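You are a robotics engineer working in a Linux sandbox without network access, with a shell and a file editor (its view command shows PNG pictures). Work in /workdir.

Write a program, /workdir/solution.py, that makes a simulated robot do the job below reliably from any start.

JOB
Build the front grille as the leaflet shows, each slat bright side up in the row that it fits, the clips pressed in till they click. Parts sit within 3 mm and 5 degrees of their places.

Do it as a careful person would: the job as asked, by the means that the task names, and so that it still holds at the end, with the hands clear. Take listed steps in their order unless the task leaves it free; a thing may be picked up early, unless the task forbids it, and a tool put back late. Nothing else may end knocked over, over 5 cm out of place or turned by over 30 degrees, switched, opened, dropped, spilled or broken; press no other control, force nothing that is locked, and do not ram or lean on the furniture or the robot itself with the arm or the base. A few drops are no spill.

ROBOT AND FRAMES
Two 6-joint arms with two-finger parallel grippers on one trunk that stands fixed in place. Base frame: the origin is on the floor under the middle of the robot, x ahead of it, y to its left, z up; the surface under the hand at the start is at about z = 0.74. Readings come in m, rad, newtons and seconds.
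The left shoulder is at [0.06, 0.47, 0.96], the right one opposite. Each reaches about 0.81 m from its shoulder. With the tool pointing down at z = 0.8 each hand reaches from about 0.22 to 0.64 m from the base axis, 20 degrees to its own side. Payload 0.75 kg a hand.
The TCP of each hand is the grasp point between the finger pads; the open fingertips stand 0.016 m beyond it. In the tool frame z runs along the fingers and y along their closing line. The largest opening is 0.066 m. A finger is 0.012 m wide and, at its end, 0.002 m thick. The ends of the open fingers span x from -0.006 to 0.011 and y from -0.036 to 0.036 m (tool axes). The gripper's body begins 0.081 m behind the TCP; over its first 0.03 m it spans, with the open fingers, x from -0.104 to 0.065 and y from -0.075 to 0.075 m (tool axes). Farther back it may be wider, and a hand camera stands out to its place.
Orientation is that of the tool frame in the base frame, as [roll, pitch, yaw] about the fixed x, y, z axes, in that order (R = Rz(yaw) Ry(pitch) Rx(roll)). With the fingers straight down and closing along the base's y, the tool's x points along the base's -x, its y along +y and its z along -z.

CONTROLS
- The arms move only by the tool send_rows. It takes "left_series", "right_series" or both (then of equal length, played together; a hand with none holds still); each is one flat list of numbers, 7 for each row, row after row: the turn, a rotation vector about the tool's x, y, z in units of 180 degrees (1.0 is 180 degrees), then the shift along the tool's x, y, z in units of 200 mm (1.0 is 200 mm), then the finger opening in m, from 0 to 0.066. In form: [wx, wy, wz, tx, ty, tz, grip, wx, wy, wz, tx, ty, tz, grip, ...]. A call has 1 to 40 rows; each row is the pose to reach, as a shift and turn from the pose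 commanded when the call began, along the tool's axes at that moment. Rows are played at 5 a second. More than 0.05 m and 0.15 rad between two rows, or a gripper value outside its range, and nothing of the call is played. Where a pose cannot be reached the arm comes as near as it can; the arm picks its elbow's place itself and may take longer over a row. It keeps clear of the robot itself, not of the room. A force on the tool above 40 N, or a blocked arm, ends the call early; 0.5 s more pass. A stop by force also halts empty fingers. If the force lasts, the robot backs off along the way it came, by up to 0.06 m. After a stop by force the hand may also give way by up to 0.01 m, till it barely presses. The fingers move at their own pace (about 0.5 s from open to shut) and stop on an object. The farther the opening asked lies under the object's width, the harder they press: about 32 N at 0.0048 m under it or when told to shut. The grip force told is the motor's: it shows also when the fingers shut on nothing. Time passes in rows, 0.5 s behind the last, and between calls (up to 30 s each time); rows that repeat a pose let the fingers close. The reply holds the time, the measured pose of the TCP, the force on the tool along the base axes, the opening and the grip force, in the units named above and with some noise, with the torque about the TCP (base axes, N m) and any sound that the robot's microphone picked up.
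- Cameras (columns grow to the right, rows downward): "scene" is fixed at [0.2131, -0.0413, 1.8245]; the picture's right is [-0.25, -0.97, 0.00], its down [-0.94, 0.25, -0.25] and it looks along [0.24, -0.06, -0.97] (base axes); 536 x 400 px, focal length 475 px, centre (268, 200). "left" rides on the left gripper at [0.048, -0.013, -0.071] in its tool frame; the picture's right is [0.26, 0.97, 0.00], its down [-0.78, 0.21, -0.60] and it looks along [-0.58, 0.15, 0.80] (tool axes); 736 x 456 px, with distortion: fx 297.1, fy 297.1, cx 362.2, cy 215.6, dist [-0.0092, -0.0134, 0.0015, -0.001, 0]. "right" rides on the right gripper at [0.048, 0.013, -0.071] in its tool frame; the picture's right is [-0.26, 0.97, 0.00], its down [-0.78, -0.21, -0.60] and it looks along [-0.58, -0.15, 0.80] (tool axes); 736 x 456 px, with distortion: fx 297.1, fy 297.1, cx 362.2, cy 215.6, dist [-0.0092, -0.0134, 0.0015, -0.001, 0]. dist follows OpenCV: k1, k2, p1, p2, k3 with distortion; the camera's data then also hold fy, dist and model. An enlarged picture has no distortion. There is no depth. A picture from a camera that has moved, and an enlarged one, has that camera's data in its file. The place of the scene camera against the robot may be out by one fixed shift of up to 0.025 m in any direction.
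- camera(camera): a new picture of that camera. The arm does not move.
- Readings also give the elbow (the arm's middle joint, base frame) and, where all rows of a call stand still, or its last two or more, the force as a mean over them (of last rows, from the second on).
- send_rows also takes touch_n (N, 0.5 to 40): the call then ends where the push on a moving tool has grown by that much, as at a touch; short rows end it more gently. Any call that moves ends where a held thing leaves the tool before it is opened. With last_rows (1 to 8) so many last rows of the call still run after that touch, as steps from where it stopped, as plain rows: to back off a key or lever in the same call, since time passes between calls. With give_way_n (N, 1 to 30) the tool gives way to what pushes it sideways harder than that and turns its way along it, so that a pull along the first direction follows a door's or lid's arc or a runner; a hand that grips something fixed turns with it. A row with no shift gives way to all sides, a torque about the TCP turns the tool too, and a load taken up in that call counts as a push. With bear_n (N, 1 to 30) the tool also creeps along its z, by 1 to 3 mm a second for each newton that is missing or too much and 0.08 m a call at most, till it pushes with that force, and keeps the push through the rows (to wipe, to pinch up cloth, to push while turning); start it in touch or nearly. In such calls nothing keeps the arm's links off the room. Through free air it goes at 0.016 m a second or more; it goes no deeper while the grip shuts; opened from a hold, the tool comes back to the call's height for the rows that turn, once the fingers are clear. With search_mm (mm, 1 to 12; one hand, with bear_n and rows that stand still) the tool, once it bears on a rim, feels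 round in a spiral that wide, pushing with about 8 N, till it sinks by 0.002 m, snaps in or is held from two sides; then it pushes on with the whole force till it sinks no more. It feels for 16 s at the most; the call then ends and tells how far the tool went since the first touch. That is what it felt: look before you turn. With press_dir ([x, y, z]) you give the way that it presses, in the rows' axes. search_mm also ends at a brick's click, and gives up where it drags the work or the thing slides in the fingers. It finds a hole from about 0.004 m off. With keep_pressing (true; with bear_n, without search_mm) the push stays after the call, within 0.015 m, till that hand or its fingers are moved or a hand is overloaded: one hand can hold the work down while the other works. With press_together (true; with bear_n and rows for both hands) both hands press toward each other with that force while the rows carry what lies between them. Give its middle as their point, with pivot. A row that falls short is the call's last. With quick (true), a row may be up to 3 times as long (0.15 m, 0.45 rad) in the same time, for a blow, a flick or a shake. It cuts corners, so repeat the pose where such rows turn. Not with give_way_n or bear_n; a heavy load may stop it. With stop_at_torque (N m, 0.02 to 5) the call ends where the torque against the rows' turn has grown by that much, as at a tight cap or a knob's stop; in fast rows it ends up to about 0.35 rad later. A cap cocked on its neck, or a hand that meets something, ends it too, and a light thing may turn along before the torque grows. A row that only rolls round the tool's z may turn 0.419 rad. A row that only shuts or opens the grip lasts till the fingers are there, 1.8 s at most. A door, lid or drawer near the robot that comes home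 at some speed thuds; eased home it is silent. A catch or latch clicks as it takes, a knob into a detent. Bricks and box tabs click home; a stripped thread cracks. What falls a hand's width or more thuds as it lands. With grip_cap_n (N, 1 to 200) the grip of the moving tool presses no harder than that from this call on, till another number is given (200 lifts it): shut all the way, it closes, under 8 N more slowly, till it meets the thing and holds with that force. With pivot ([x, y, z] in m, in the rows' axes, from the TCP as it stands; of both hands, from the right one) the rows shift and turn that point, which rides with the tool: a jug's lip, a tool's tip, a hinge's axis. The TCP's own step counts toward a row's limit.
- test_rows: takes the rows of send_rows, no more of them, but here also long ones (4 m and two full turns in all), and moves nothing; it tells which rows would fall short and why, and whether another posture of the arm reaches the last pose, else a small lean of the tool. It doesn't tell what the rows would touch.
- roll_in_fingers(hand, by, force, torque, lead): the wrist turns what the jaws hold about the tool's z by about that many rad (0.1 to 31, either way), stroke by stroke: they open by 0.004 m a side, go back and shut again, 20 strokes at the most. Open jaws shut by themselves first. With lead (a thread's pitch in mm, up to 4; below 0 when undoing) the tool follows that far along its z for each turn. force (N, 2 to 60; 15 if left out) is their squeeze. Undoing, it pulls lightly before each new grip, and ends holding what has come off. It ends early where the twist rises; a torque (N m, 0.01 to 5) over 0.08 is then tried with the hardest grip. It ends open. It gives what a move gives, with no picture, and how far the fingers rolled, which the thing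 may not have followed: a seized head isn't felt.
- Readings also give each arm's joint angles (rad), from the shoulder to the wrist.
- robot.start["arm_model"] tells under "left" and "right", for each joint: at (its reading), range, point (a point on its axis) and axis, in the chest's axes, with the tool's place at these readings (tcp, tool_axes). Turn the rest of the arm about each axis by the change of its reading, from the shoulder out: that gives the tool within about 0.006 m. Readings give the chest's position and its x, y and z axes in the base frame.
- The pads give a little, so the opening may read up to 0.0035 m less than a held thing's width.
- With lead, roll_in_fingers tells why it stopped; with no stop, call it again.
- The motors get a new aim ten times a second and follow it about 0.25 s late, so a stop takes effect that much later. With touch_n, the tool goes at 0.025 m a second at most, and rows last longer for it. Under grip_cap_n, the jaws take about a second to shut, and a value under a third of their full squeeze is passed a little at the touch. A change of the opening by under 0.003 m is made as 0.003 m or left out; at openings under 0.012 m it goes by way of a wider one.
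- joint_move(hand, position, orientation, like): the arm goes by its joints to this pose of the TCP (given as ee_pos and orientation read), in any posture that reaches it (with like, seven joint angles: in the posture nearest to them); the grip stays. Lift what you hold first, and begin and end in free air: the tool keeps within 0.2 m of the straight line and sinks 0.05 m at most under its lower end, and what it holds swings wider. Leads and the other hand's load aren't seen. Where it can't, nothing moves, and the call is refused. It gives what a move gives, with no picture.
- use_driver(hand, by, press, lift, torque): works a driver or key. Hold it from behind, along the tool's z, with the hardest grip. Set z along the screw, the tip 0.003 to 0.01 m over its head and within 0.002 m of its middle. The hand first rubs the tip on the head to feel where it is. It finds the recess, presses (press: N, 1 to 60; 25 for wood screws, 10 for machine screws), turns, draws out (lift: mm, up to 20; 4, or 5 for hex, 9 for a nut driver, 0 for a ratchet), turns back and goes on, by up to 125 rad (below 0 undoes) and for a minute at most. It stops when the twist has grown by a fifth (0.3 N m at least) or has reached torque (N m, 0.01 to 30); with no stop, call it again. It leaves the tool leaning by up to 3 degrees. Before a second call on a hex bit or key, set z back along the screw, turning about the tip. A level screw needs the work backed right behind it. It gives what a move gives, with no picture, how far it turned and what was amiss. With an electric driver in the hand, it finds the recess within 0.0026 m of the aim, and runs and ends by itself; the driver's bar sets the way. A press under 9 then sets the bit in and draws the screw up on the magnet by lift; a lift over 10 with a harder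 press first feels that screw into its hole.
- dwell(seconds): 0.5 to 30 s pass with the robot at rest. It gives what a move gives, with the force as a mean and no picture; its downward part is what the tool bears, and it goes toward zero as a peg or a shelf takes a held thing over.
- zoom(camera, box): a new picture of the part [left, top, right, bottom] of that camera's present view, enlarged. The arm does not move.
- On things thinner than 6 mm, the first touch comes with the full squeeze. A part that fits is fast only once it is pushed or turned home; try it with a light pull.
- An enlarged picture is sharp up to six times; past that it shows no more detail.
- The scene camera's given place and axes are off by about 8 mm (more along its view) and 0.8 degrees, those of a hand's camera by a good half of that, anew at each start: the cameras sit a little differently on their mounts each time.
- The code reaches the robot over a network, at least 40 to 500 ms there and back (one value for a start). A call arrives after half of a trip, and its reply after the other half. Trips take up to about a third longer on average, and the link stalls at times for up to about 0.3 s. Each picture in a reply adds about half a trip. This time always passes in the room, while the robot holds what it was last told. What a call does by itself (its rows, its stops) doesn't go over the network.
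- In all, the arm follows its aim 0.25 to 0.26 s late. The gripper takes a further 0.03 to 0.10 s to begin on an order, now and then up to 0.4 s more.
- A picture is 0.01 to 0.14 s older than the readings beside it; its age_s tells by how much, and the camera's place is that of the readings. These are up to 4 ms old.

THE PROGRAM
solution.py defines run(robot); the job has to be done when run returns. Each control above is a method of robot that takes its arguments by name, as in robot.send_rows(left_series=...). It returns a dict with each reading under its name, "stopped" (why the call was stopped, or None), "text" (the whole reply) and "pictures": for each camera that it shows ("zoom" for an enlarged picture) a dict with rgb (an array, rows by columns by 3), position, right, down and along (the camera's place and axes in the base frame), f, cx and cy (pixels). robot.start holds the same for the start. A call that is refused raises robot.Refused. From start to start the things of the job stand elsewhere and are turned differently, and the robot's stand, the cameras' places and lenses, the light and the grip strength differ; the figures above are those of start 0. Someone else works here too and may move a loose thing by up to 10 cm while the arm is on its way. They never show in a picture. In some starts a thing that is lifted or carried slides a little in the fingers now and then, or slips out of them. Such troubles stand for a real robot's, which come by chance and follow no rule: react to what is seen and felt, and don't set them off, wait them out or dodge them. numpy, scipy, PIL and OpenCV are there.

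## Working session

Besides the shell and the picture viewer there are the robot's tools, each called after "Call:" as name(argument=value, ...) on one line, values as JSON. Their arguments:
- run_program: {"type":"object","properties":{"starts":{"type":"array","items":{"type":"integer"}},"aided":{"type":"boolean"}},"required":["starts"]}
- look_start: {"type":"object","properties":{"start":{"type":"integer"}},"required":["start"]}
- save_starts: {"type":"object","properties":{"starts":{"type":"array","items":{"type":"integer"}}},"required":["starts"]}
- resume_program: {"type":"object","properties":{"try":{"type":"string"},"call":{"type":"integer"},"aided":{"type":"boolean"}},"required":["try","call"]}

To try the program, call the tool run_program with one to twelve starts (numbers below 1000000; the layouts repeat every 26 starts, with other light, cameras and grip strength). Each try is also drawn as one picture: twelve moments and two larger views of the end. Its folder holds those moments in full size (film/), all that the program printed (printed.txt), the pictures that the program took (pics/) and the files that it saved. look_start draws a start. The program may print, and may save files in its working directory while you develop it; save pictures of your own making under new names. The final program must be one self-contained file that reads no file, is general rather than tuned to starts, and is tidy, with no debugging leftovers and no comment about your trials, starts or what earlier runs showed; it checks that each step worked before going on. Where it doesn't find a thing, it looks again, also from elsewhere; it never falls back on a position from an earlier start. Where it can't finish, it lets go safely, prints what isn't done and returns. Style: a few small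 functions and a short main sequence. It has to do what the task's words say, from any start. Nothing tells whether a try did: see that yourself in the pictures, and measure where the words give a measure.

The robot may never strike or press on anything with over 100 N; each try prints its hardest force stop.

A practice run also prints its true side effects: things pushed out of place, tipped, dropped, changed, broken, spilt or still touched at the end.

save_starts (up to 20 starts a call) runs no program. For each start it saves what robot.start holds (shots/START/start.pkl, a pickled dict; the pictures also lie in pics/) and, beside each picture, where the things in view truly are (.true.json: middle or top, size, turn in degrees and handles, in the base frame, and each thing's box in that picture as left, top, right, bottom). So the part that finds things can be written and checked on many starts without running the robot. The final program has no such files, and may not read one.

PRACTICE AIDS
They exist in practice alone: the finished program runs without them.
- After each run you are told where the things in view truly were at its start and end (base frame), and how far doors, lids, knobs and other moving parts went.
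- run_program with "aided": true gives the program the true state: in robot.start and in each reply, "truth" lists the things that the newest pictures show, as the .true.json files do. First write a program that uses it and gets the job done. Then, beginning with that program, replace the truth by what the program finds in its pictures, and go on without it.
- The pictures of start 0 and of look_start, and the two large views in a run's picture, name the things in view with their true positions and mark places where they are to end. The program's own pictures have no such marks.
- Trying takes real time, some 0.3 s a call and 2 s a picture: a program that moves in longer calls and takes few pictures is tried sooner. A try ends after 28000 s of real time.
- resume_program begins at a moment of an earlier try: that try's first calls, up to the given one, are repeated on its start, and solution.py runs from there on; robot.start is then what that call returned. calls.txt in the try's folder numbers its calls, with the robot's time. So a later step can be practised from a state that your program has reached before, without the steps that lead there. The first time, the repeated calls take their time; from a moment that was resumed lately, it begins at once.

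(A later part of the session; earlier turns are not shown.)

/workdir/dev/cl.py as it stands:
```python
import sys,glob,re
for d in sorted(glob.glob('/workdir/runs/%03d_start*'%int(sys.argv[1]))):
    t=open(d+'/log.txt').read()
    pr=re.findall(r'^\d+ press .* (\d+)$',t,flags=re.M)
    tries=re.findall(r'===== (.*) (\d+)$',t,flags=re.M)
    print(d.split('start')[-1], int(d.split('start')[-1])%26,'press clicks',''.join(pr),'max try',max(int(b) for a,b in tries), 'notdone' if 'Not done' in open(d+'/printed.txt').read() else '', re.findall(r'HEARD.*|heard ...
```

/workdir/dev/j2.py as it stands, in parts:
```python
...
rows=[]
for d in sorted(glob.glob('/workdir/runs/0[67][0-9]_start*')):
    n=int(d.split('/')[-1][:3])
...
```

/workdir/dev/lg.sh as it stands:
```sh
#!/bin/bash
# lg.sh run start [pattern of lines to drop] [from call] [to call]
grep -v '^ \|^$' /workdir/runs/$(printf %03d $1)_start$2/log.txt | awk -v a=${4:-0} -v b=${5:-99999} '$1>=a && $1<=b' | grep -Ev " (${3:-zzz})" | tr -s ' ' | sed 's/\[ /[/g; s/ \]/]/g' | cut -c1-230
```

Call:
run_program(starts=[1132,1137,1121,1122,1124,1126,1130,1138,1143,1158])

```text
start 1132: the program ran to its end; ended at 3550 s after 1596 calls; force stops 0; side effects: none; picture: runs/085_start1132/film.png
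truly, at the start (base frame, m): grille frame middle [0.401, -0.049, 0.755], turned -85.0 degrees; shortest grille slat middle [0.461, 0.257, 0.76], turned 1.0 degrees; short grille slat middle [0.484, 0.445, 0.748], turned -19.0 degrees; medium grille slat middle [0.476, 0.215, 0.76], turned -176.0 degrees; long grille slat middle [0.46, 0.297, 0.76], turned 1.0 degrees; longest grille slat middle [0.536, 0.328, 0.76], turned 179.0 degrees; grille surround middle [0.381, -0.495, 0.747], turned 74.0 degrees; push clip middle [0.592, 0.118, 0.747], turned 68.0 degrees; push clip middle [0.583, -0.041, 0.752], turned -175.0 degrees; push clip middle [0.638, -0.118, 0.752], turned 93.0 degrees; push clip middle [0.646, -0.165, 0.766], turned -66.0 degrees; slat rest middle [0.46, 0.297, 0.746], turned 1.0 degrees; clip stand middle [0.612, -0.09, 0.757], turned -66.0 degrees
truly, at the end (base frame, m): grille frame middle [0.403, -0.053, 0.755], turned -85.0 degrees; shortest grille slat middle [0.349, -0.057, 0.756], turned -85.0 degrees; short grille slat middle [0.376, -0.055, 0.756], turned -85.0 degrees; medium grille slat middle [0.403, -0.053, 0.756], turned -85.0 degrees; long grille slat middle [0.429, -0.05, 0.756], turned 95.0 degrees; longest grille slat middle [0.456, -0.047, 0.756], turned 95.0 degrees; grille surround middle [0.403, -0.053, 0.772], turned -85.0 degrees; push clip middle [0.502, -0.196, 0.771], turned -85.0 degrees; push clip middle [0.474, 0.106, 0.771], turned -117.0 degrees; push clip middle [0.329, -0.174, 0.771], turned 140.0 degrees; push clip middle [0.308, 0.053, 0.771], turned 82.0 degrees
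Setback: the part slipped out of the fingers
Setback: the clip is askew in the fingers
Setback: the right arm was stopped: stopped in row 14 (right hand): the held thing left the tool; the commanded pose is now the measured one
Setback: the fingers did not get hold of the part
Setback: the fingers did not get hold of the part
Setback: the fingers did not get hold of the part
Setback: the fingers did not get hold of the part
Setback: the fingers did not get hold of the part

start 1137: the program ran to its end; ended at 1590 s after 762 calls; force stops 0; side effects: none; picture: runs/085_start1137/film.png
truly, at the start (base frame, m): grille frame middle [0.395, -0.036, 0.755], turned -88.0 degrees; shortest grille slat middle [0.416, 0.271, 0.76], turned -4.0 degrees; short grille slat middle [0.425, 0.391, 0.76], turned -4.0 degrees; medium grille slat middle [0.413, 0.231, 0.76], turned -4.0 degrees; long grille slat middle [0.419, 0.311, 0.76], turned -4.0 degrees; longest grille slat middle [0.422, 0.351, 0.76], turned -4.0 degrees; grille surround middle [0.454, -0.472, 0.747], turned -135.0 degrees; push clip middle [0.579, 0.095, 0.752], turned 100.0 degrees; push clip middle [0.589, 0.031, 0.766], turned -69.0 degrees; push clip middle [0.609, -0.02, 0.766], turned -69.0 degrees; push clip middle [0.629, -0.071, 0.766], turned -69.0 degrees; slat rest middle [0.419, 0.311, 0.746], turned -4.0 degrees; clip stand middle [0.599, 0.006, 0.757], turned -69.0 degrees
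truly, at the end (base frame, m): grille frame middle [0.396, -0.039, 0.755], turned -87.0 degrees; shortest grille slat middle [0.342, -0.041, 0.756], turned 93.0 degrees; short grille slat middle [0.369, -0.041, 0.756], turned -87.0 degrees; medium grille slat middle [0.396, -0.038, 0.756], turned -87.0 degrees; long grille slat middle [0.423, -0.037, 0.756], turned 93.0 degrees; longest grille slat middle [0.45, -0.036, 0.756], turned 93.0 degrees; grille surround middle [0.396, -0.039, 0.772], turned -87.0 degrees; push clip middle [0.488, -0.186, 0.771], turned 107.0 degrees; push clip middle [0.474, 0.117, 0.771], turned -67.0 degrees; push clip middle [0.317, -0.157, 0.771], turned 130.0 degrees; push clip middle [0.306, 0.071, 0.771], turned -39.0 degrees

start 1121: the program ran to its end; ended at 1998 s after 936 calls; force stops 0; side effects: none; picture: runs/085_start1121/film.png
truly, at the start (base frame, m): grille frame middle [0.438, -0.104, 0.755], turned -99.0 degrees; shortest grille slat middle [0.49, 0.185, 0.76], turned 0.0 degrees; short grille slat middle [0.489, 0.404, 0.748], turned 26.0 degrees; medium grille slat middle [0.49, 0.145, 0.76], turned 0.0 degrees; long grille slat middle [0.49, 0.225, 0.76], turned 0.0 degrees; longest grille slat middle [0.49, 0.265, 0.76], turned 0.0 degrees; grille surround middle [0.575, -0.546, 0.747], turned -11.0 degrees; push clip middle [0.64, 0.028, 0.747], turned -10.0 degrees; push clip middle [0.617, -0.162, 0.766], turned -82.0 degrees; push clip middle [0.598, -0.204, 0.75], turned -129.0 degrees; push clip middle [0.616, -0.273, 0.752], turned 54.0 degrees; slat rest middle [0.49, 0.225, 0.746], turned 0.0 degrees; clip stand middle [0.621, -0.189, 0.757], turned -82.0 degrees
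truly, at the end (base frame, m): grille frame middle [0.441, -0.105, 0.755], turned -98.0 degrees; shortest grille slat middle [0.388, -0.097, 0.756], turned -99.0 degrees; short grille slat middle [0.415, -0.1, 0.756], turned 82.0 degrees; medium grille slat middle [0.441, -0.104, 0.756], turned -98.0 degrees; long grille slat middle [0.468, -0.108, 0.756], turned -99.0 degrees; longest grille slat middle [0.495, -0.113, 0.756], turned 81.0 degrees; grille surround middle [0.441, -0.105, 0.772], turned -98.0 degrees; push clip middle [0.34, -0.205, 0.771], turned -72.0 degrees; push clip middle [0.503, -0.267, 0.771], turned -77.0 degrees; push clip middle [0.548, 0.033, 0.771], turned -16.0 degrees; push clip middle [0.374, 0.021, 0.771], turned -76.0 degrees

start 1122: the program ran to its end; ended at 1856 s after 904 calls; force stops 0; side effects: none; picture: runs/085_start1122/film.png
truly, at the start (base frame, m): grille frame middle [0.392, -0.135, 0.755], turned -89.0 degrees; shortest grille slat middle [0.443, 0.145, 0.76], turned -4.0 degrees; short grille slat middle [0.527, 0.285, 0.748], turned 160.0 degrees; medium grille slat middle [0.44, 0.105, 0.76], turned -4.0 degrees; long grille slat middle [0.446, 0.185, 0.76], turned -4.0 degrees; longest grille slat middle [0.449, 0.225, 0.76], turned -4.0 degrees; grille surround middle [0.517, -0.565, 0.747], turned -147.0 degrees; push clip middle [0.622, 0.029, 0.747], turned 145.0 degrees; push clip middle [0.583, -0.112, 0.752], turned 171.0 degrees; push clip middle [0.569, -0.145, 0.766], turned -108.0 degrees; push clip middle [0.591, -0.262, 0.747], turned 133.0 degrees; slat rest middle [0.446, 0.185, 0.746], turned -4.0 degrees; clip stand middle [0.577, -0.119, 0.757], turned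 -108.0 degrees
truly, at the end (base frame, m): grille frame middle [0.394, -0.135, 0.755], turned -89.0 degrees; shortest grille slat middle [0.339, -0.136, 0.756], turned 91.0 degrees; short grille slat middle [0.367, -0.135, 0.756], turned 91.0 degrees; medium grille slat middle [0.394, -0.134, 0.756], turned -89.0 degrees; long grille slat middle [0.421, -0.134, 0.756], turned -89.0 degrees; longest grille slat middle [0.448, -0.134, 0.756], turned 91.0 degrees; grille surround middle [0.394, -0.135, 0.772], turned -89.0 degrees; push clip middle [0.311, -0.251, 0.771], turned -39.0 degrees; push clip middle [0.476, 0.019, 0.771], turned -41.0 degrees; push clip middle [0.306, -0.022, 0.771], turned -71.0 degrees; push clip middle [0.482, -0.285, 0.771], turned 130.0 degrees
Setback: the clip is askew in the fingers

start 1124: the program ran to its end; ended at 2167 s after 924 calls; force stops 0; side effects: none; picture: runs/085_start1124/film.png
truly, at the start (base frame, m): grille frame middle [0.446, -0.086, 0.755], turned -85.0 degrees; shortest grille slat middle [0.414, 0.229, 0.76], turned -4.0 degrees; short grille slat middle [0.422, 0.349, 0.76], turned -4.0 degrees; medium grille slat middle [0.411, 0.189, 0.76], turned -4.0 degrees; long grille slat middle [0.417, 0.269, 0.76], turned -4.0 degrees; longest grille slat middle [0.42, 0.309, 0.76], turned -4.0 degrees; grille surround middle [0.485, -0.438, 0.747], turned 178.0 degrees; push clip middle [0.604, 0.002, 0.749], turned -23.0 degrees; push clip middle [0.62, -0.073, 0.766], turned -90.0 degrees; push clip middle [0.585, -0.238, 0.747], turned 178.0 degrees; push clip middle [0.623, -0.264, 0.747], turned 164.0 degrees; slat rest middle [0.417, 0.269, 0.746], turned -4.0 degrees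; clip stand middle [0.62, -0.1, 0.757], turned -90.0 degrees
truly, at the end (base frame, m): grille frame middle [0.444, -0.083, 0.755], turned -84.0 degrees; shortest grille slat middle [0.39, -0.088, 0.756], turned 96.0 degrees; short grille slat middle [0.417, -0.085, 0.756], turned 96.0 degrees; medium grille slat middle [0.444, -0.082, 0.756], turned 96.0 degrees; long grille slat middle [0.471, -0.081, 0.756], turned 96.0 degrees; longest grille slat middle [0.498, -0.077, 0.756], turned 96.0 degrees; grille surround middle [0.444, -0.083, 0.772], turned -84.0 degrees; push clip middle [0.544, -0.225, 0.771], turned -36.0 degrees; push clip middle [0.348, 0.022, 0.771], turned -64.0 degrees; push clip middle [0.371, -0.205, 0.771], turned 30.0 degrees; push clip middle [0.514, 0.077, 0.771], turned 45.0 degrees

start 1126: the program ran to its end; ended at 1947 s after 937 calls; force stops 0; side effects: none; picture: runs/085_start1126/film.png
truly, at the start (base frame, m): grille frame middle [0.417, -0.087, 0.755], turned -84.0 degrees; shortest grille slat middle [0.522, 0.175, 0.76], turned 178.0 degrees; short grille slat middle [0.47, 0.396, 0.748], turned -27.0 degrees; medium grille slat middle [0.441, 0.151, 0.76], turned -1.0 degrees; long grille slat middle [0.442, 0.231, 0.76], turned -1.0 degrees; longest grille slat middle [0.442, 0.271, 0.76], turned -1.0 degrees; grille surround middle [0.648, -0.423, 0.747], turned 0.0 degrees; push clip middle [0.576, 0.012, 0.747], turned -93.0 degrees; push clip middle [0.636, -0.114, 0.752], turned -70.0 degrees; push clip middle [0.637, -0.136, 0.752], turned -18.0 degrees; push clip middle [0.625, -0.21, 0.752], turned 63.0 degrees; slat rest middle [0.442, 0.231, 0.746], turned -1.0 degrees
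truly, at the end (base frame, m): grille frame middle [0.418, -0.088, 0.755], turned -83.0 degrees; shortest grille slat middle [0.364, -0.094, 0.756], turned 97.0 degrees; short grille slat middle [0.391, -0.091, 0.756], turned 97.0 degrees; medium grille slat middle [0.417, -0.088, 0.756], turned -83.0 degrees; long grille slat middle [0.444, -0.084, 0.756], turned 97.0 degrees; longest grille slat middle [0.471, -0.081, 0.756], turned 97.0 degrees; grille surround middle [0.418, -0.088, 0.772], turned -83.0 degrees; push clip middle [0.483, 0.073, 0.771], turned 84.0 degrees; push clip middle [0.348, -0.212, 0.771], turned 143.0 degrees; push clip middle [0.521, -0.228, 0.771], turned -31.0 degrees; push clip middle [0.319, 0.015, 0.771], turned -154.0 degrees

start 1130: the program ran to its end; ended at 1602 s after 759 calls; force stops 0; side effects: none; picture: runs/085_start1130/film.png
truly, at the start (base frame, m): grille frame middle [0.383, -0.077, 0.755], turned -92.0 degrees; shortest grille slat middle [0.511, 0.201, 0.76], turned 7.0 degrees; short grille slat middle [0.442, 0.444, 0.748], turned 179.0 degrees; medium grille slat middle [0.516, 0.161, 0.76], turned 7.0 degrees; long grille slat middle [0.506, 0.24, 0.76], turned 7.0 degrees; longest grille slat middle [0.501, 0.28, 0.76], turned 7.0 degrees; grille surround middle [0.507, -0.501, 0.747], turned -150.0 degrees; push clip middle [0.6, 0.049, 0.747], turned -29.0 degrees; push clip middle [0.577, -0.047, 0.752], turned 54.0 degrees; push clip middle [0.612, -0.109, 0.766], turned -60.0 degrees; push clip middle [0.64, -0.156, 0.766], turned -60.0 degrees; slat rest middle [0.506, 0.24, 0.746], turned 7.0 degrees; clip stand middle [0.599, -0.085, 0.757], turned -60.0 degrees
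truly, at the end (base frame, m): grille frame middle [0.384, -0.077, 0.755], turned -92.0 degrees; shortest grille slat middle [0.33, -0.075, 0.756], turned -93.0 degrees; short grille slat middle [0.357, -0.076, 0.756], turned -92.0 degrees; medium grille slat middle [0.384, -0.077, 0.756], turned -92.0 degrees; long grille slat middle [0.411, -0.078, 0.756], turned -92.0 degrees; longest grille slat middle [0.438, -0.08, 0.756], turned -92.0 degrees; grille surround middle [0.384, -0.077, 0.772], turned -93.0 degrees; push clip middle [0.476, 0.071, 0.771], turned 65.0 degrees; push clip middle [0.294, -0.188, 0.771], turned -47.0 degrees; push clip middle [0.462, -0.233, 0.771], turned -63.0 degrees; push clip middle [0.304, 0.041, 0.771], turned -32.0 degrees

start 1138: the program ran to its end; ended at 2196 s after 1000 calls; force stops 0; side effects: none; picture: runs/085_start1138/film.png
truly, at the start (base frame, m): grille frame middle [0.416, -0.095, 0.755], turned -88.0 degrees; shortest grille slat middle [0.444, 0.191, 0.76], turned -12.0 degrees; short grille slat middle [0.537, 0.348, 0.748], turned 15.0 degrees; medium grille slat middle [0.436, 0.152, 0.76], turned -12.0 degrees; long grille slat middle [0.452, 0.231, 0.76], turned -12.0 degrees; longest grille slat middle [0.461, 0.27, 0.76], turned -12.0 degrees; grille surround middle [0.545, -0.483, 0.747], turned 156.0 degrees; push clip middle [0.602, 0.044, 0.747], turned 148.0 degrees; push clip middle [0.646, -0.113, 0.752], turned 76.0 degrees; push clip middle [0.616, -0.201, 0.752], turned 48.0 degrees; push clip middle [0.619, -0.253, 0.766], turned -103.0 degrees; slat rest middle [0.452, 0.231, 0.746], turned -12.0 degrees; clip stand middle [0.638, -0.172, 0.757], turned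 -103.0 degrees
truly, at the end (base frame, m): grille frame middle [0.42, -0.105, 0.755], turned -87.0 degrees; shortest grille slat middle [0.366, -0.108, 0.756], turned -87.0 degrees; short grille slat middle [0.393, -0.106, 0.756], turned -87.0 degrees; medium grille slat middle [0.419, -0.105, 0.756], turned -87.0 degrees; long grille slat middle [0.446, -0.104, 0.756], turned -87.0 degrees; longest grille slat middle [0.473, -0.103, 0.756], turned 93.0 degrees; grille surround middle [0.42, -0.106, 0.772], turned -87.0 degrees; push clip middle [0.341, -0.224, 0.771], turned -113.0 degrees; push clip middle [0.497, 0.051, 0.771], turned -67.0 degrees; push clip middle [0.513, -0.252, 0.771], turned -143.0 degrees; push clip middle [0.329, 0.004, 0.771], turned -72.0 degrees

start 1143: the program ran to its end; ended at 2213 s after 1074 calls; force stops 0; side effects: none; picture: runs/085_start1143/film.png
truly, at the start (base frame, m): grille frame middle [0.415, 0.0, 0.755], turned -95.0 degrees; shortest grille slat middle [0.451, 0.328, 0.76], turned -7.0 degrees; short grille slat middle [0.465, 0.447, 0.76], turned -7.0 degrees; medium grille slat middle [0.446, 0.288, 0.76], turned -7.0 degrees; long grille slat middle [0.456, 0.368, 0.76], turned -7.0 degrees; longest grille slat middle [0.46, 0.407, 0.76], turned -7.0 degrees; grille surround middle [0.541, -0.427, 0.747], turned 168.0 degrees; push clip middle [0.542, 0.104, 0.747], turned -71.0 degrees; push clip middle [0.584, 0.035, 0.752], turned 20.0 degrees; push clip middle [0.58, -0.063, 0.766], turned -85.0 degrees; push clip middle [0.599, -0.195, 0.747], turned 76.0 degrees; slat rest middle [0.456, 0.368, 0.746], turned -7.0 degrees; clip stand middle [0.578, -0.035, 0.757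], turned -85.0 degrees; leaflet middle [0.781, 0.064, 0.873], turned -86.0 degrees
truly, at the end (base frame, m): grille frame middle [0.417, -0.004, 0.755], turned -95.0 degrees; shortest grille slat middle [0.363, 0.001, 0.756], turned -95.0 degrees; short grille slat middle [0.39, -0.001, 0.756], turned -95.0 degrees; medium grille slat middle [0.417, -0.003, 0.756], turned -95.0 degrees; long grille slat middle [0.444, -0.005, 0.756], turned -95.0 degrees; longest grille slat middle [0.471, -0.008, 0.756], turned 85.0 degrees; grille surround middle [0.417, -0.004, 0.772], turned -95.0 degrees; push clip middle [0.514, 0.14, 0.771], turned -175.0 degrees; push clip middle [0.323, -0.111, 0.771], turned -131.0 degrees; push clip middle [0.342, 0.117, 0.771], turned -76.0 degrees; push clip middle [0.489, -0.162, 0.771], turned -128.0 degrees

start 1158: the program ran to its end; ended at 2356 s after 951 calls; force stops 0; side effects: none; picture: runs/085_start1158/film.png
truly, at the start (base frame, m): grille frame middle [0.401, -0.049, 0.755], turned -85.0 degrees; shortest grille slat middle [0.461, 0.256, 0.76], turned 1.0 degrees; short grille slat middle [0.484, 0.445, 0.748], turned -19.0 degrees; medium grille slat middle [0.476, 0.215, 0.76], turned -176.0 degrees; long grille slat middle [0.461, 0.296, 0.76], turned 1.0 degrees; longest grille slat middle [0.536, 0.328, 0.76], turned 179.0 degrees; grille surround middle [0.381, -0.495, 0.747], turned 74.0 degrees; push clip middle [0.592, 0.118, 0.747], turned 68.0 degrees; push clip middle [0.583, -0.041, 0.752], turned -175.0 degrees; push clip middle [0.638, -0.118, 0.752], turned 93.0 degrees; push clip middle [0.646, -0.165, 0.766], turned -66.0 degrees; slat rest middle [0.461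, 0.296, 0.746], turned 1.0 degrees; clip stand middle [0.612, -0.09, 0.757], turned -66.0 degrees
truly, at the end (base frame, m): grille frame middle [0.402, -0.052, 0.755], turned -84.0 degrees; shortest grille slat middle [0.349, -0.057, 0.756], turned -85.0 degrees; short grille slat middle [0.376, -0.053, 0.756], turned -84.0 degrees; medium grille slat middle [0.402, -0.051, 0.756], turned -84.0 degrees; long grille slat middle [0.429, -0.048, 0.756], turned 96.0 degrees; longest grille slat middle [0.456, -0.046, 0.756], turned 96.0 degrees; grille surround middle [0.403, -0.051, 0.772], turned -84.0 degrees; push clip middle [0.329, -0.174, 0.771], turned -66.0 degrees; push clip middle [0.307, 0.054, 0.771], turned 9.0 degrees; push clip middle [0.472, 0.108, 0.771], turned -55.0 degrees; push clip middle [0.502, -0.194, 0.771], turned -62.0 degrees
Setback: the fingers did not get hold of the part
```

```bash
cd /workdir; python3 dev/cl.py 85; dev/lg.sh 85 1132 'settle|SEATED|surround|hint|things|around|head|grip|low|blot|press' 390 1600 | grep -v "clip 0\.[67]" | cut -c1-150 | awk 'NR<=175'
```

```text
1121 3 press clicks 1111 max try 1  []
1122 4 press clicks 1111 max try 1  []
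1124 6 press clicks 1111 max try 1  []
1126 8 press clicks 1111 max try 1  []
1130 12 press clicks 1111 max try 0  []
1132 14 press clicks 1111 max try 5  []
1137 19 press clicks 1111 max try 0  []
1138 20 press clicks 1111 max try 1  []
1143 25 press clicks 1111 max try 1  []
1158 14 press clicks 1111 max try 2  []
409 clip 1.0 0.9 [671.5 -152.6 36.5] [0. 0. 1.]
409 clip 0.96 0.7 [661.8 -112.5 13.3] [-0.21 -0.94 0.28]
409 hardness [2.9, 16.1]
409 plan 8.0 r [0. 0. 1.5] 24 c7.3 0.029; r [0. 0. 1.5] 24 c0.7 0.026;
418 miss [-1. 0. -1.9] 2.1
423 miss [-0.2 0.1 -0.7] 0.7
426 closed right 16.2 17.0 [2.4 0.5 2.2 -1.6 6.5 -0.8]
428 stand 0.0
431 held 0.75 0.77 [0.2 3.3] 0 [0.4 -1.4]
431 plan 0.7 r [0.1 -0. 7.6] 24 c0.0 None; r [0.1 -0. 7.6] 24 c0.7 0.026;
433 STOP send_rows stopped in row 5 (right hand): the held thing left the tool; the commanded pose is now the measured one
434 TROUBLE the part slipped out of the fingers 
458 ===== clip 1 1
480 clip 0.94 0.7 [613.7 -23.9 13.3] [0.74 0.63 0.24]
480 hardness [10.1]
490 clip 0.98 0.7 [614.5 123.1 8.9] [-0.31 -0.92 0.24]
490 hardness [10.1, 4.0]
490 plan 22.4 l [-3.9 0. 5.9] 103 c13.4 0.029; r [0. 0. -0.5] 0 c0.0 None; r [0. 0. -0.5] 0 c0.0 0.026;
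499 miss [1.2 -1.2 -0.1] 1.2
501 closed left 16.5 17.0 [1. 1.8 0.9 -5.2 -0. -3.6]
503 stand 0.0
506 held 0.74 0.61 [-0.6 1.6] 3 [-0.4 -0.4]
506 plan 8.5 l [-1.6 -0. 5.] 106 c0.0 None; r [0. 0. -0.5] 0 c0.0 None; r [0. 0. -0.5] 0 c0.0 0.026;
515 miss [1.1 0.3 0.9] 1.3
517 closed right 16.5 17.0 [-0.7 2. -1.8 -8.1 -7.7 -3.7]
523 held 0.76 0.59 [1.7 2.6] 0 [-0.6 -1.2]
523 plan 0.0 r [1. -0. 0.3] 0 c0.0 None; r [1. -0. 0.3] 0 c0.0 0.026;
567 ===== clip 2 0
588 clip 0.95 0.7 [613.6 -23.8 13.1] [0.74 0.63 0.21]
588 hardness [9.2]
597 clip 0.86 0.58 [662.2 -112.7 13.3] [-0.23 -0.94 0.25]
597 hardness [9.2, 16.3]
597 shifts 23.5 None 24.8 [0. -100.] 25.3 [0. -180.] 30.8 [-60. 180.] [25.5]
597 plan 31.0 r [2.8 0. -17.8] 113 c23.0 0.019; l [0. 0. -0.5] 0 c0.0 None; l [0. 0. -0.5] 0 c0.0 0.026;
606 miss [0.3 -0.7 -1.5] 1.6
608 closed right 6.7 6.6 [4. -0.8 1. 2.8 9.6 -2.1]
610 stand 0.0
610 TROUBLE the clip is askew in the fingers 
634 ===== clip 2 1
655 hardness [20.3]
664 clip 0.98 0.66 [452.1 -265.8 8.6] [0.54 0.81 0.23]
664 hardness [20.3, 0.4]
664 plan 8.6 r [3.2 0. 2.6] 53 c4.3 0.029; r [3.2 0. 2.6] 53 c4.4 0.026;
673 miss [1.5 0.9 -0.2] 1.6
675 closed right 16.5 17.0 [-0.1 -0.6 -0.2 1. -1.2 1.4]
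677 stand 0.0
680 held 0.73 0.6 [0.7 -0.1] 0 [0.8 -1.2]
680 plan 4.4 r [3.8 0. 2.9] 53 c0.0 None; r [3.8 0. 2.9] 53 c4.4 0.026;
724 ===== clip 3 0
745 clip 0.86 0.56 [661.9 -112.6 13.9] [-0.23 -0.95 0.22]
745 hardness [16.9]
745 shifts 13.0 [0. -180.] 14.9 None 17.4 [0. -100.] 20.1 [0. 100.] [16.9]
754 miss [1. -0.1 1.2] 1.5
755 pinched 15.9
758 dragged 15.9 [0.1 -0.7 -0.3]
775 ===== clip 3 1
796 behind posts
796 clip 0.89 0.6 [662.9 -292. 13.5] [-0.24 -0.94 0.23]
796 hardness [13.0]
796 plan 43.0 r [0. 2.5 -9.] 90 c34.9 0.05; l [0. 0. 0.5] 11 c0.0 None; l [0. 0. 0.5] 11 c0.2 0.026;
805 miss [-0. -1.7 -1.] 1.6
807 closed right 36.5 38.0 [0.4 -0.4 -1.1 8.7 1.9 -5.6]
809 stand 0.01
812 held 0.69 0.39 [-3. 0.7] 168 [0.8 -1.8]
812 plan 8.1 r [1.9 -3.4 -9.] 90 c0.0 None; l [0. 0. -0.5] 0 c0.0 None; l [0. 0. -0.5] 0 c0.0 0.026;
813 STOP send_rows stopped in row 14 (right hand): the held thing left the tool; the commanded pose is now the measured one
813 TROUBLE the right arm was stopped: stopped in row 14 (right hand): the held thing left the tool; the commanded pose is now the measured one 
829 ===== clip 3 2
850 behind posts
850 hardness []
859 behind posts
859 hardness []
868 behind posts
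868 hardness []
877 behind posts
877 hardness []
887 behind posts
887 hardness []
903 fallen 0.43 [450.6 -152.2 24.6] [0.87 0.2 -0.46]
903 plan 9.7 r [4.1 0. -11.2] 113 c1.7 0.019; l [0. 0. -0.5] 0 c0.0 None; l [0. 0. -0.5] 0 c0.0 0.026;
912 miss [0.3 0.2 -0.1] 0.4
914 closed right 6.1 6.6 [-0.6 0.3 -0.3 1.6 -2.6 -1.2]
916 stand 0.0
919 held 0.77 0.64 [1.2 4.3] -11 [1.4 -1.2]
919 plan 8.0 r [3.4 -0. -11.9] 123 c0.0 None; l [0. 0. -0.5] 0 c0.0 None; l [0. 0. -0.5] 0 c0.0 0.026;
928 miss [0. -0.3 0.5] 0.3
930 closed left 16.5 17.0 [-0.2 1.1 -1.3 2.5 2.9 4.9]
936 held 0.75 0.6 [0.6 2.3] 0 [-0.4 -0.2]
936 plan 0.0 l [0.5 -0. 0.5] 0 c0.0 None; l [0.5 -0. 0.5] 0 c0.0 0.026;
983 ===== clip 4 0
1004 behind posts
1004 hardness []
1013 behind posts
1013 hardness []
1022 behind posts
1022 hardness []
1031 behind posts
1031 hardness []
1046 fallen 0.39 [462.5 -55.6 35.9] [-0.03 0.29 -0.96]
1046 plan 11.5 r [1.5 0. -8.8] 160 c0.2 0.019; l [0. 0. 2.2] 33 c0.0 None; l [0. 0. 2.2] 33 c2.8 0.026;
1055 miss [-0.8 -1. -1.6] 1.9
1060 miss [-0.7 -0.2 -1.6] 1.6
1062 closed right 0.0 6.6 [-1.4 0. -0.7 0.4 -2.4 1.4]
1064 TROUBLE the fingers did not get hold of the part 
1075 ===== clip 4 1
1095 behind posts
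1095 hardness []
1104 behind posts
1104 hardness []
1114 behind posts
1114 hardness []
1123 behind posts
1123 hardness []
1138 fallen 0.41 [462.5 -57.5 36.3] [-0.05 0.61 -0.79]
1138 plan 11.1 r [2.9 0. -9.6] 140 c0.3 0.019; l [0. 0. 2.2] 33 c0.0 None; l [0. 0. 2.2] 33 c2.8 0.026;
1147 miss [-0.8 -0.3 -1.2] 1.3
1149 closed right 0.0 6.6 [-0.1 0.8 -0.7 -3. -0.2 -2.6]
1151 TROUBLE the fingers did not get hold of the part 
1162 ===== clip 4 2
1182 behind posts
1182 hardness []
1191 behind posts
1191 hardness []
1201 behind posts
1201 hardness []
1210 behind posts
1210 hardness []
1225 fallen 0.4 [462.3 -57.2 35.2] [-0.05 0.58 -0.81]
1225 plan 13.7 r [-1.5 0. -8.8] 160 c2.3 0.019; l [0. 0. 2.2] 33 c0.0 None; l [0. 0. 2.2] 33 c2.8 0.026;
1234 miss [0.7 0.8 0.5] 0.8
1236 closed right 0.0 6.6 [1.2 -0.9 -0.2 -0.2 -0. 2.3]
1238 TROUBLE the fingers did not get hold of the part 
1249 ===== clip 4 3
1269 behind posts
1269 hardness []
1278 behind posts
1278 hardness []
1288 behind posts
1288 hardness []
1297 behind posts
1297 hardness []
1312 fallen 0.4 [462.5 -57.3 36.4] [-0.04 0.6 -0.8]
1312 plan 13.6 r [1.5 0. -8.8] 160 c2.3 0.019; l [0. 0. 2.2] 33 c0.0 None; l [0. 0. 2.2] 33 c2.8 0.026;
1321 miss [-0.7 -0.4 -0.5] 0.7
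1323 closed right 0.0 6.6 [0.3 -0.4 -0.3 5.5 3.5 -0.5]
1325 TROUBLE the fingers did not get hold of the part 
1336 ===== clip 4 4
1357 behind posts
1357 hardness []
1367 behind posts
1367 hardness []
1376 behind posts
1376 hardness []
1385 behind posts
1385 hardness []
1400 fallen 0.4 [462.2 -57.1 35.2] [-0.07 0.58 -0.81]
1400 plan 12.6 r [-2.9 0. -9.6] 140 c1.8 0.019; l [0. 0. 2.2] 33 c0.0 None; l [0. 0. 2.2] 33 c2.8 0.026;
1409 miss [-0.4 -0.9 -1.2] 1.5
1411 closed right 0.0 6.6 [0.6 -0. -3.3 0.3 2.7 1.5]
1413 TROUBLE the fingers did not get hold of the part 
1424 ===== clip 4 5
1444 behind posts
1444 hardness []
1453 behind posts
1453 hardness []
1462 behind posts
1462 hardness []
1473 behind posts
1473 hardness []
1482 behind posts
1482 hardness []
1497 fallen 0.44 [470.2 -61.5 24.] [-0.11 -0.71 0.7]
1497 plan 12.7 r [0. 0. 1.5] 24 c12.1 0.029; r [0. 0. 1.5] 24 c0.7 0.026;
1506 miss [-0.3 -0. -0.9] 0.9
1508 closed right 16.2 17.0 [0.1 0.3 0.7 -2.7 -2.2 -1.9]
```

```bash
cd /workdir/dev; sed -e "s#0\[67\]\[0-9\]_start#085_start#" -e "s#\[:45\]##" j2.py > j6.py; python3 j6.py
```

```text
reach lean jam dz_closed dz_miss sag1 sag2 width z
[[ 0.67 32.    0.   -0.2  -1.3   1.1   1.1  16.3   0.77]
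 [ 0.58 32.    0.    0.19  2.3  -1.4  -2.1  16.    0.77]
 [ 0.59 33.    0.    0.21  1.1  -0.7  -0.9  16.3   0.76]
 [ 0.67 32.    0.    0.34 -0.7   1.1   1.   16.4   0.75]
 [ 0.68 33.    0.    0.56 -1.   -1.    1.6  16.2   0.79]
 [ 0.55 24.    0.    0.69  0.9  -0.1  -0.2  16.2   0.78]
 [ 0.69 33.    0.    0.69 -0.5   0.    0.7  16.4   0.79]
 [ 0.63 24.    0.    1.1   1.   -0.8  -0.4  16.6   0.8 ]
 [ 0.7  32.    0.    1.18 -0.    0.2   0.9  16.4   0.79]
 [ 0.6  11.    0.    1.52  0.6   0.4   0.7  16.5   0.79]
 [ 0.66 24.    0.    1.77 -1.    2.    2.9  16.2   0.79]
 [ 0.65 33.    0.    1.85  1.6  -1.2   0.2  15.8   0.8 ]
 [ 0.65 24.    0.    2.01  0.8   0.1   1.2  15.8   0.8 ]
 [ 0.68 33.    0.    2.43  1.8  -0.3   0.3  16.2   0.8 ]
 [ 0.61 33.    0.    2.6   1.2   1.3   1.3  16.3   0.76]
 [ 0.66 24.    0.    3.01  0.7   1.8   2.5  16.2   0.8 ]
 [ 0.6  11.    0.    3.21  1.5   1.3   1.6  16.2   0.8 ]
 [ 0.66 24.    0.    3.65  0.4   2.3   3.3  15.8   0.8 ]]
lying 0 0.5 3 0.0 [-0.33  0.17 -0.63 -0.5 ] [0.16 0.05 0.25 0.14]
stand 0.55 0.6 3 0.0 [ 0.36  1.43 -0.73 -1.07] [0.23 0.62 0.53 0.78]
lying 0.55 0.6 7 0.0 [ 0.49  0.69 -0.23 -0.23] [0.97 0.81 0.81 0.82]
stand 0.6 0.63 3 0.0 [2.44 1.1  1.   1.2 ] [0.7  0.37 0.42 0.37]
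lying 0.6 0.63 7 0.0 [-0.33  0.23 -0.61 -0.6 ] [0.99 1.04 1.81 1.86]
stand 0.63 0.66 6 0.0 [2.23 0.58 0.7  1.62] [0.85 0.8  1.4  1.38]
lying 0.63 0.66 7 0.0 [1.6  0.7  0.63 0.89] [1.14 0.66 0.61 0.87]
stand 0.66 0.8 6 0.0 [ 0.83 -0.28  0.18  0.93] [0.82 1.02 0.75 0.39]
lying 0.66 0.8 2 0.0 [2.44 1.35 0.95 0.8 ] [0.8  0.15 0.65 0.6 ]
```

```bash
cd /workdir && ls && wc -l src/* && sed -n 25,70p src/g_plan.py && grep -n "relax" src/*
```

```text
dev
mk.sh
old
pics
runs
shots
solution.py
src
start0
tmp
   128 src/a_geometry.py
   182 src/b_view.py
   210 src/c_arm.py
   173 src/d_calibrate.py
   272 src/e_parts.py
   263 src/f_bench.py
   176 src/g_plan.py
   202 src/h_hands.py
   424 src/i_job.py
    10 src/x_clips.py
    18 src/x_creep.py
    35 src/x_dev.py
    37 src/x_drop.py
    53 src/x_far.py
     8 src/x_full.py
    12 src/x_hand.py
    17 src/x_jam.py
     9 src/x_last.py
    15 src/x_look.py
    50 src/x_noise.py
     5 src/x_rec.py
     9 src/x_rec1.py
    24 src/x_rep.py
    22 src/x_res.py
     4 src/x_scene.py
     7 src/x_setup.py
     8 src/x_side.py
    52 src/x_slat.py
     8 src/x_sq.py
    69 src/x_sur.py
    34 src/x_survey.py
    14 src/x_wig.py
  2550 total
    for x in (0, 0.035, -0.035, 0.07, -0.07):
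        part.add_grasps(pose(x * X), 0.01, 0.005, (0, 12, 24, 33), 900 * x * x)
        for roll, width, beyond in ((90, 0.016, 0.0028), (-90, 0.016, 0.0028), (180, 0.01, 0.005)):
            part.add_grasps(pose(x * X) @ turned(X, roll), width, beyond, (0, 12, 24), 900 * x * x)
    return part


def surround_part():
    part = Part(SURROUND_SOLIDS, (0,), 0.007, (0.0025, 0.002))
    for x, y, spin in itertools.product((0, 0.035, -0.035), (0.085, -0.085), (0, 180)):
        part.add_grasps(pose([x, y, 0.0095]) @ turned(Z, spin), 0.02, 0.0025, (0, 12, 24, 33), 4000 * x * x)
    return part


@lru_cache(maxsize=None)
def clip_part():
    part = Part(CLIP_SOLIDS, range(0, 360, 15), 0.025, (0.0014, 0.0014))
    for lean in (0, 12, 24, 33):
        part.add_grasps(pose((0.005 * np.sin(np.radians(lean)) - 0.0005) * Z), 0.017, 0, [lean], 0)
    part.add_grasps(pose(0.005 * Z), 0.017, 0.004, (42, 53, 65, 77, 90, 103, 113, 122), 1)
    part.add_grasps(pose(0.005 * Z), 0.017, 0.0015, (53, 65, 77, 90, 103), 8)
    part.add_grasps(pose(-0.013 * Z), 0.0066, 0.0045, (77, 90, 103, 113, 122, 140, 160, 180), 0)
    part.add_grasps(pose(-0.019 * Z), 0.0066, 0.003, (45, 60, 68, 90, 103, 113, 122), 3)
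    part.add_grasps(pose(0.005 * Z) @ turned(X, 90), 0.0098, -0.002, [0], 3)
    part.add_grasps(pose(-0.009 * Z) @ turned(X, 90), 0.038, 0.0025, [0], 4)
    return part


def stand_part():
    part = Part(STAND_SOLIDS, (0,))
    for post, spin in itertools.product(POSTS, range(0, 360, 90)):
        part.add_grasps(pose(post + 0.029 * Z) @ turned(Z, spin), 0.0166, 0.004, (0, 12, 24, 33, 42), 0)
    return part


def shut_fingertips():
    """A clip whose grasps are touches on the top of its head."""
    part, top = Part(CLIP_SOLIDS, range(0, 360, 15)), pose(0.0098 * Z)
    part.add_grasps(top, 0, 0, (0, 12, 24, 33), 0)
    for roll in (15, -15, 30, -30):
        part.add_grasps(top @ turned(X, roll), 0, 0, (0, 24), 2)
    return part


def tightness(least_gap):
    return (max(0, 0.004 - least_gap) / 0.0015) ** 2
src/c_arm.py:186:    def relax(self):
src/h_hands.py:53:        arm.relax()
```

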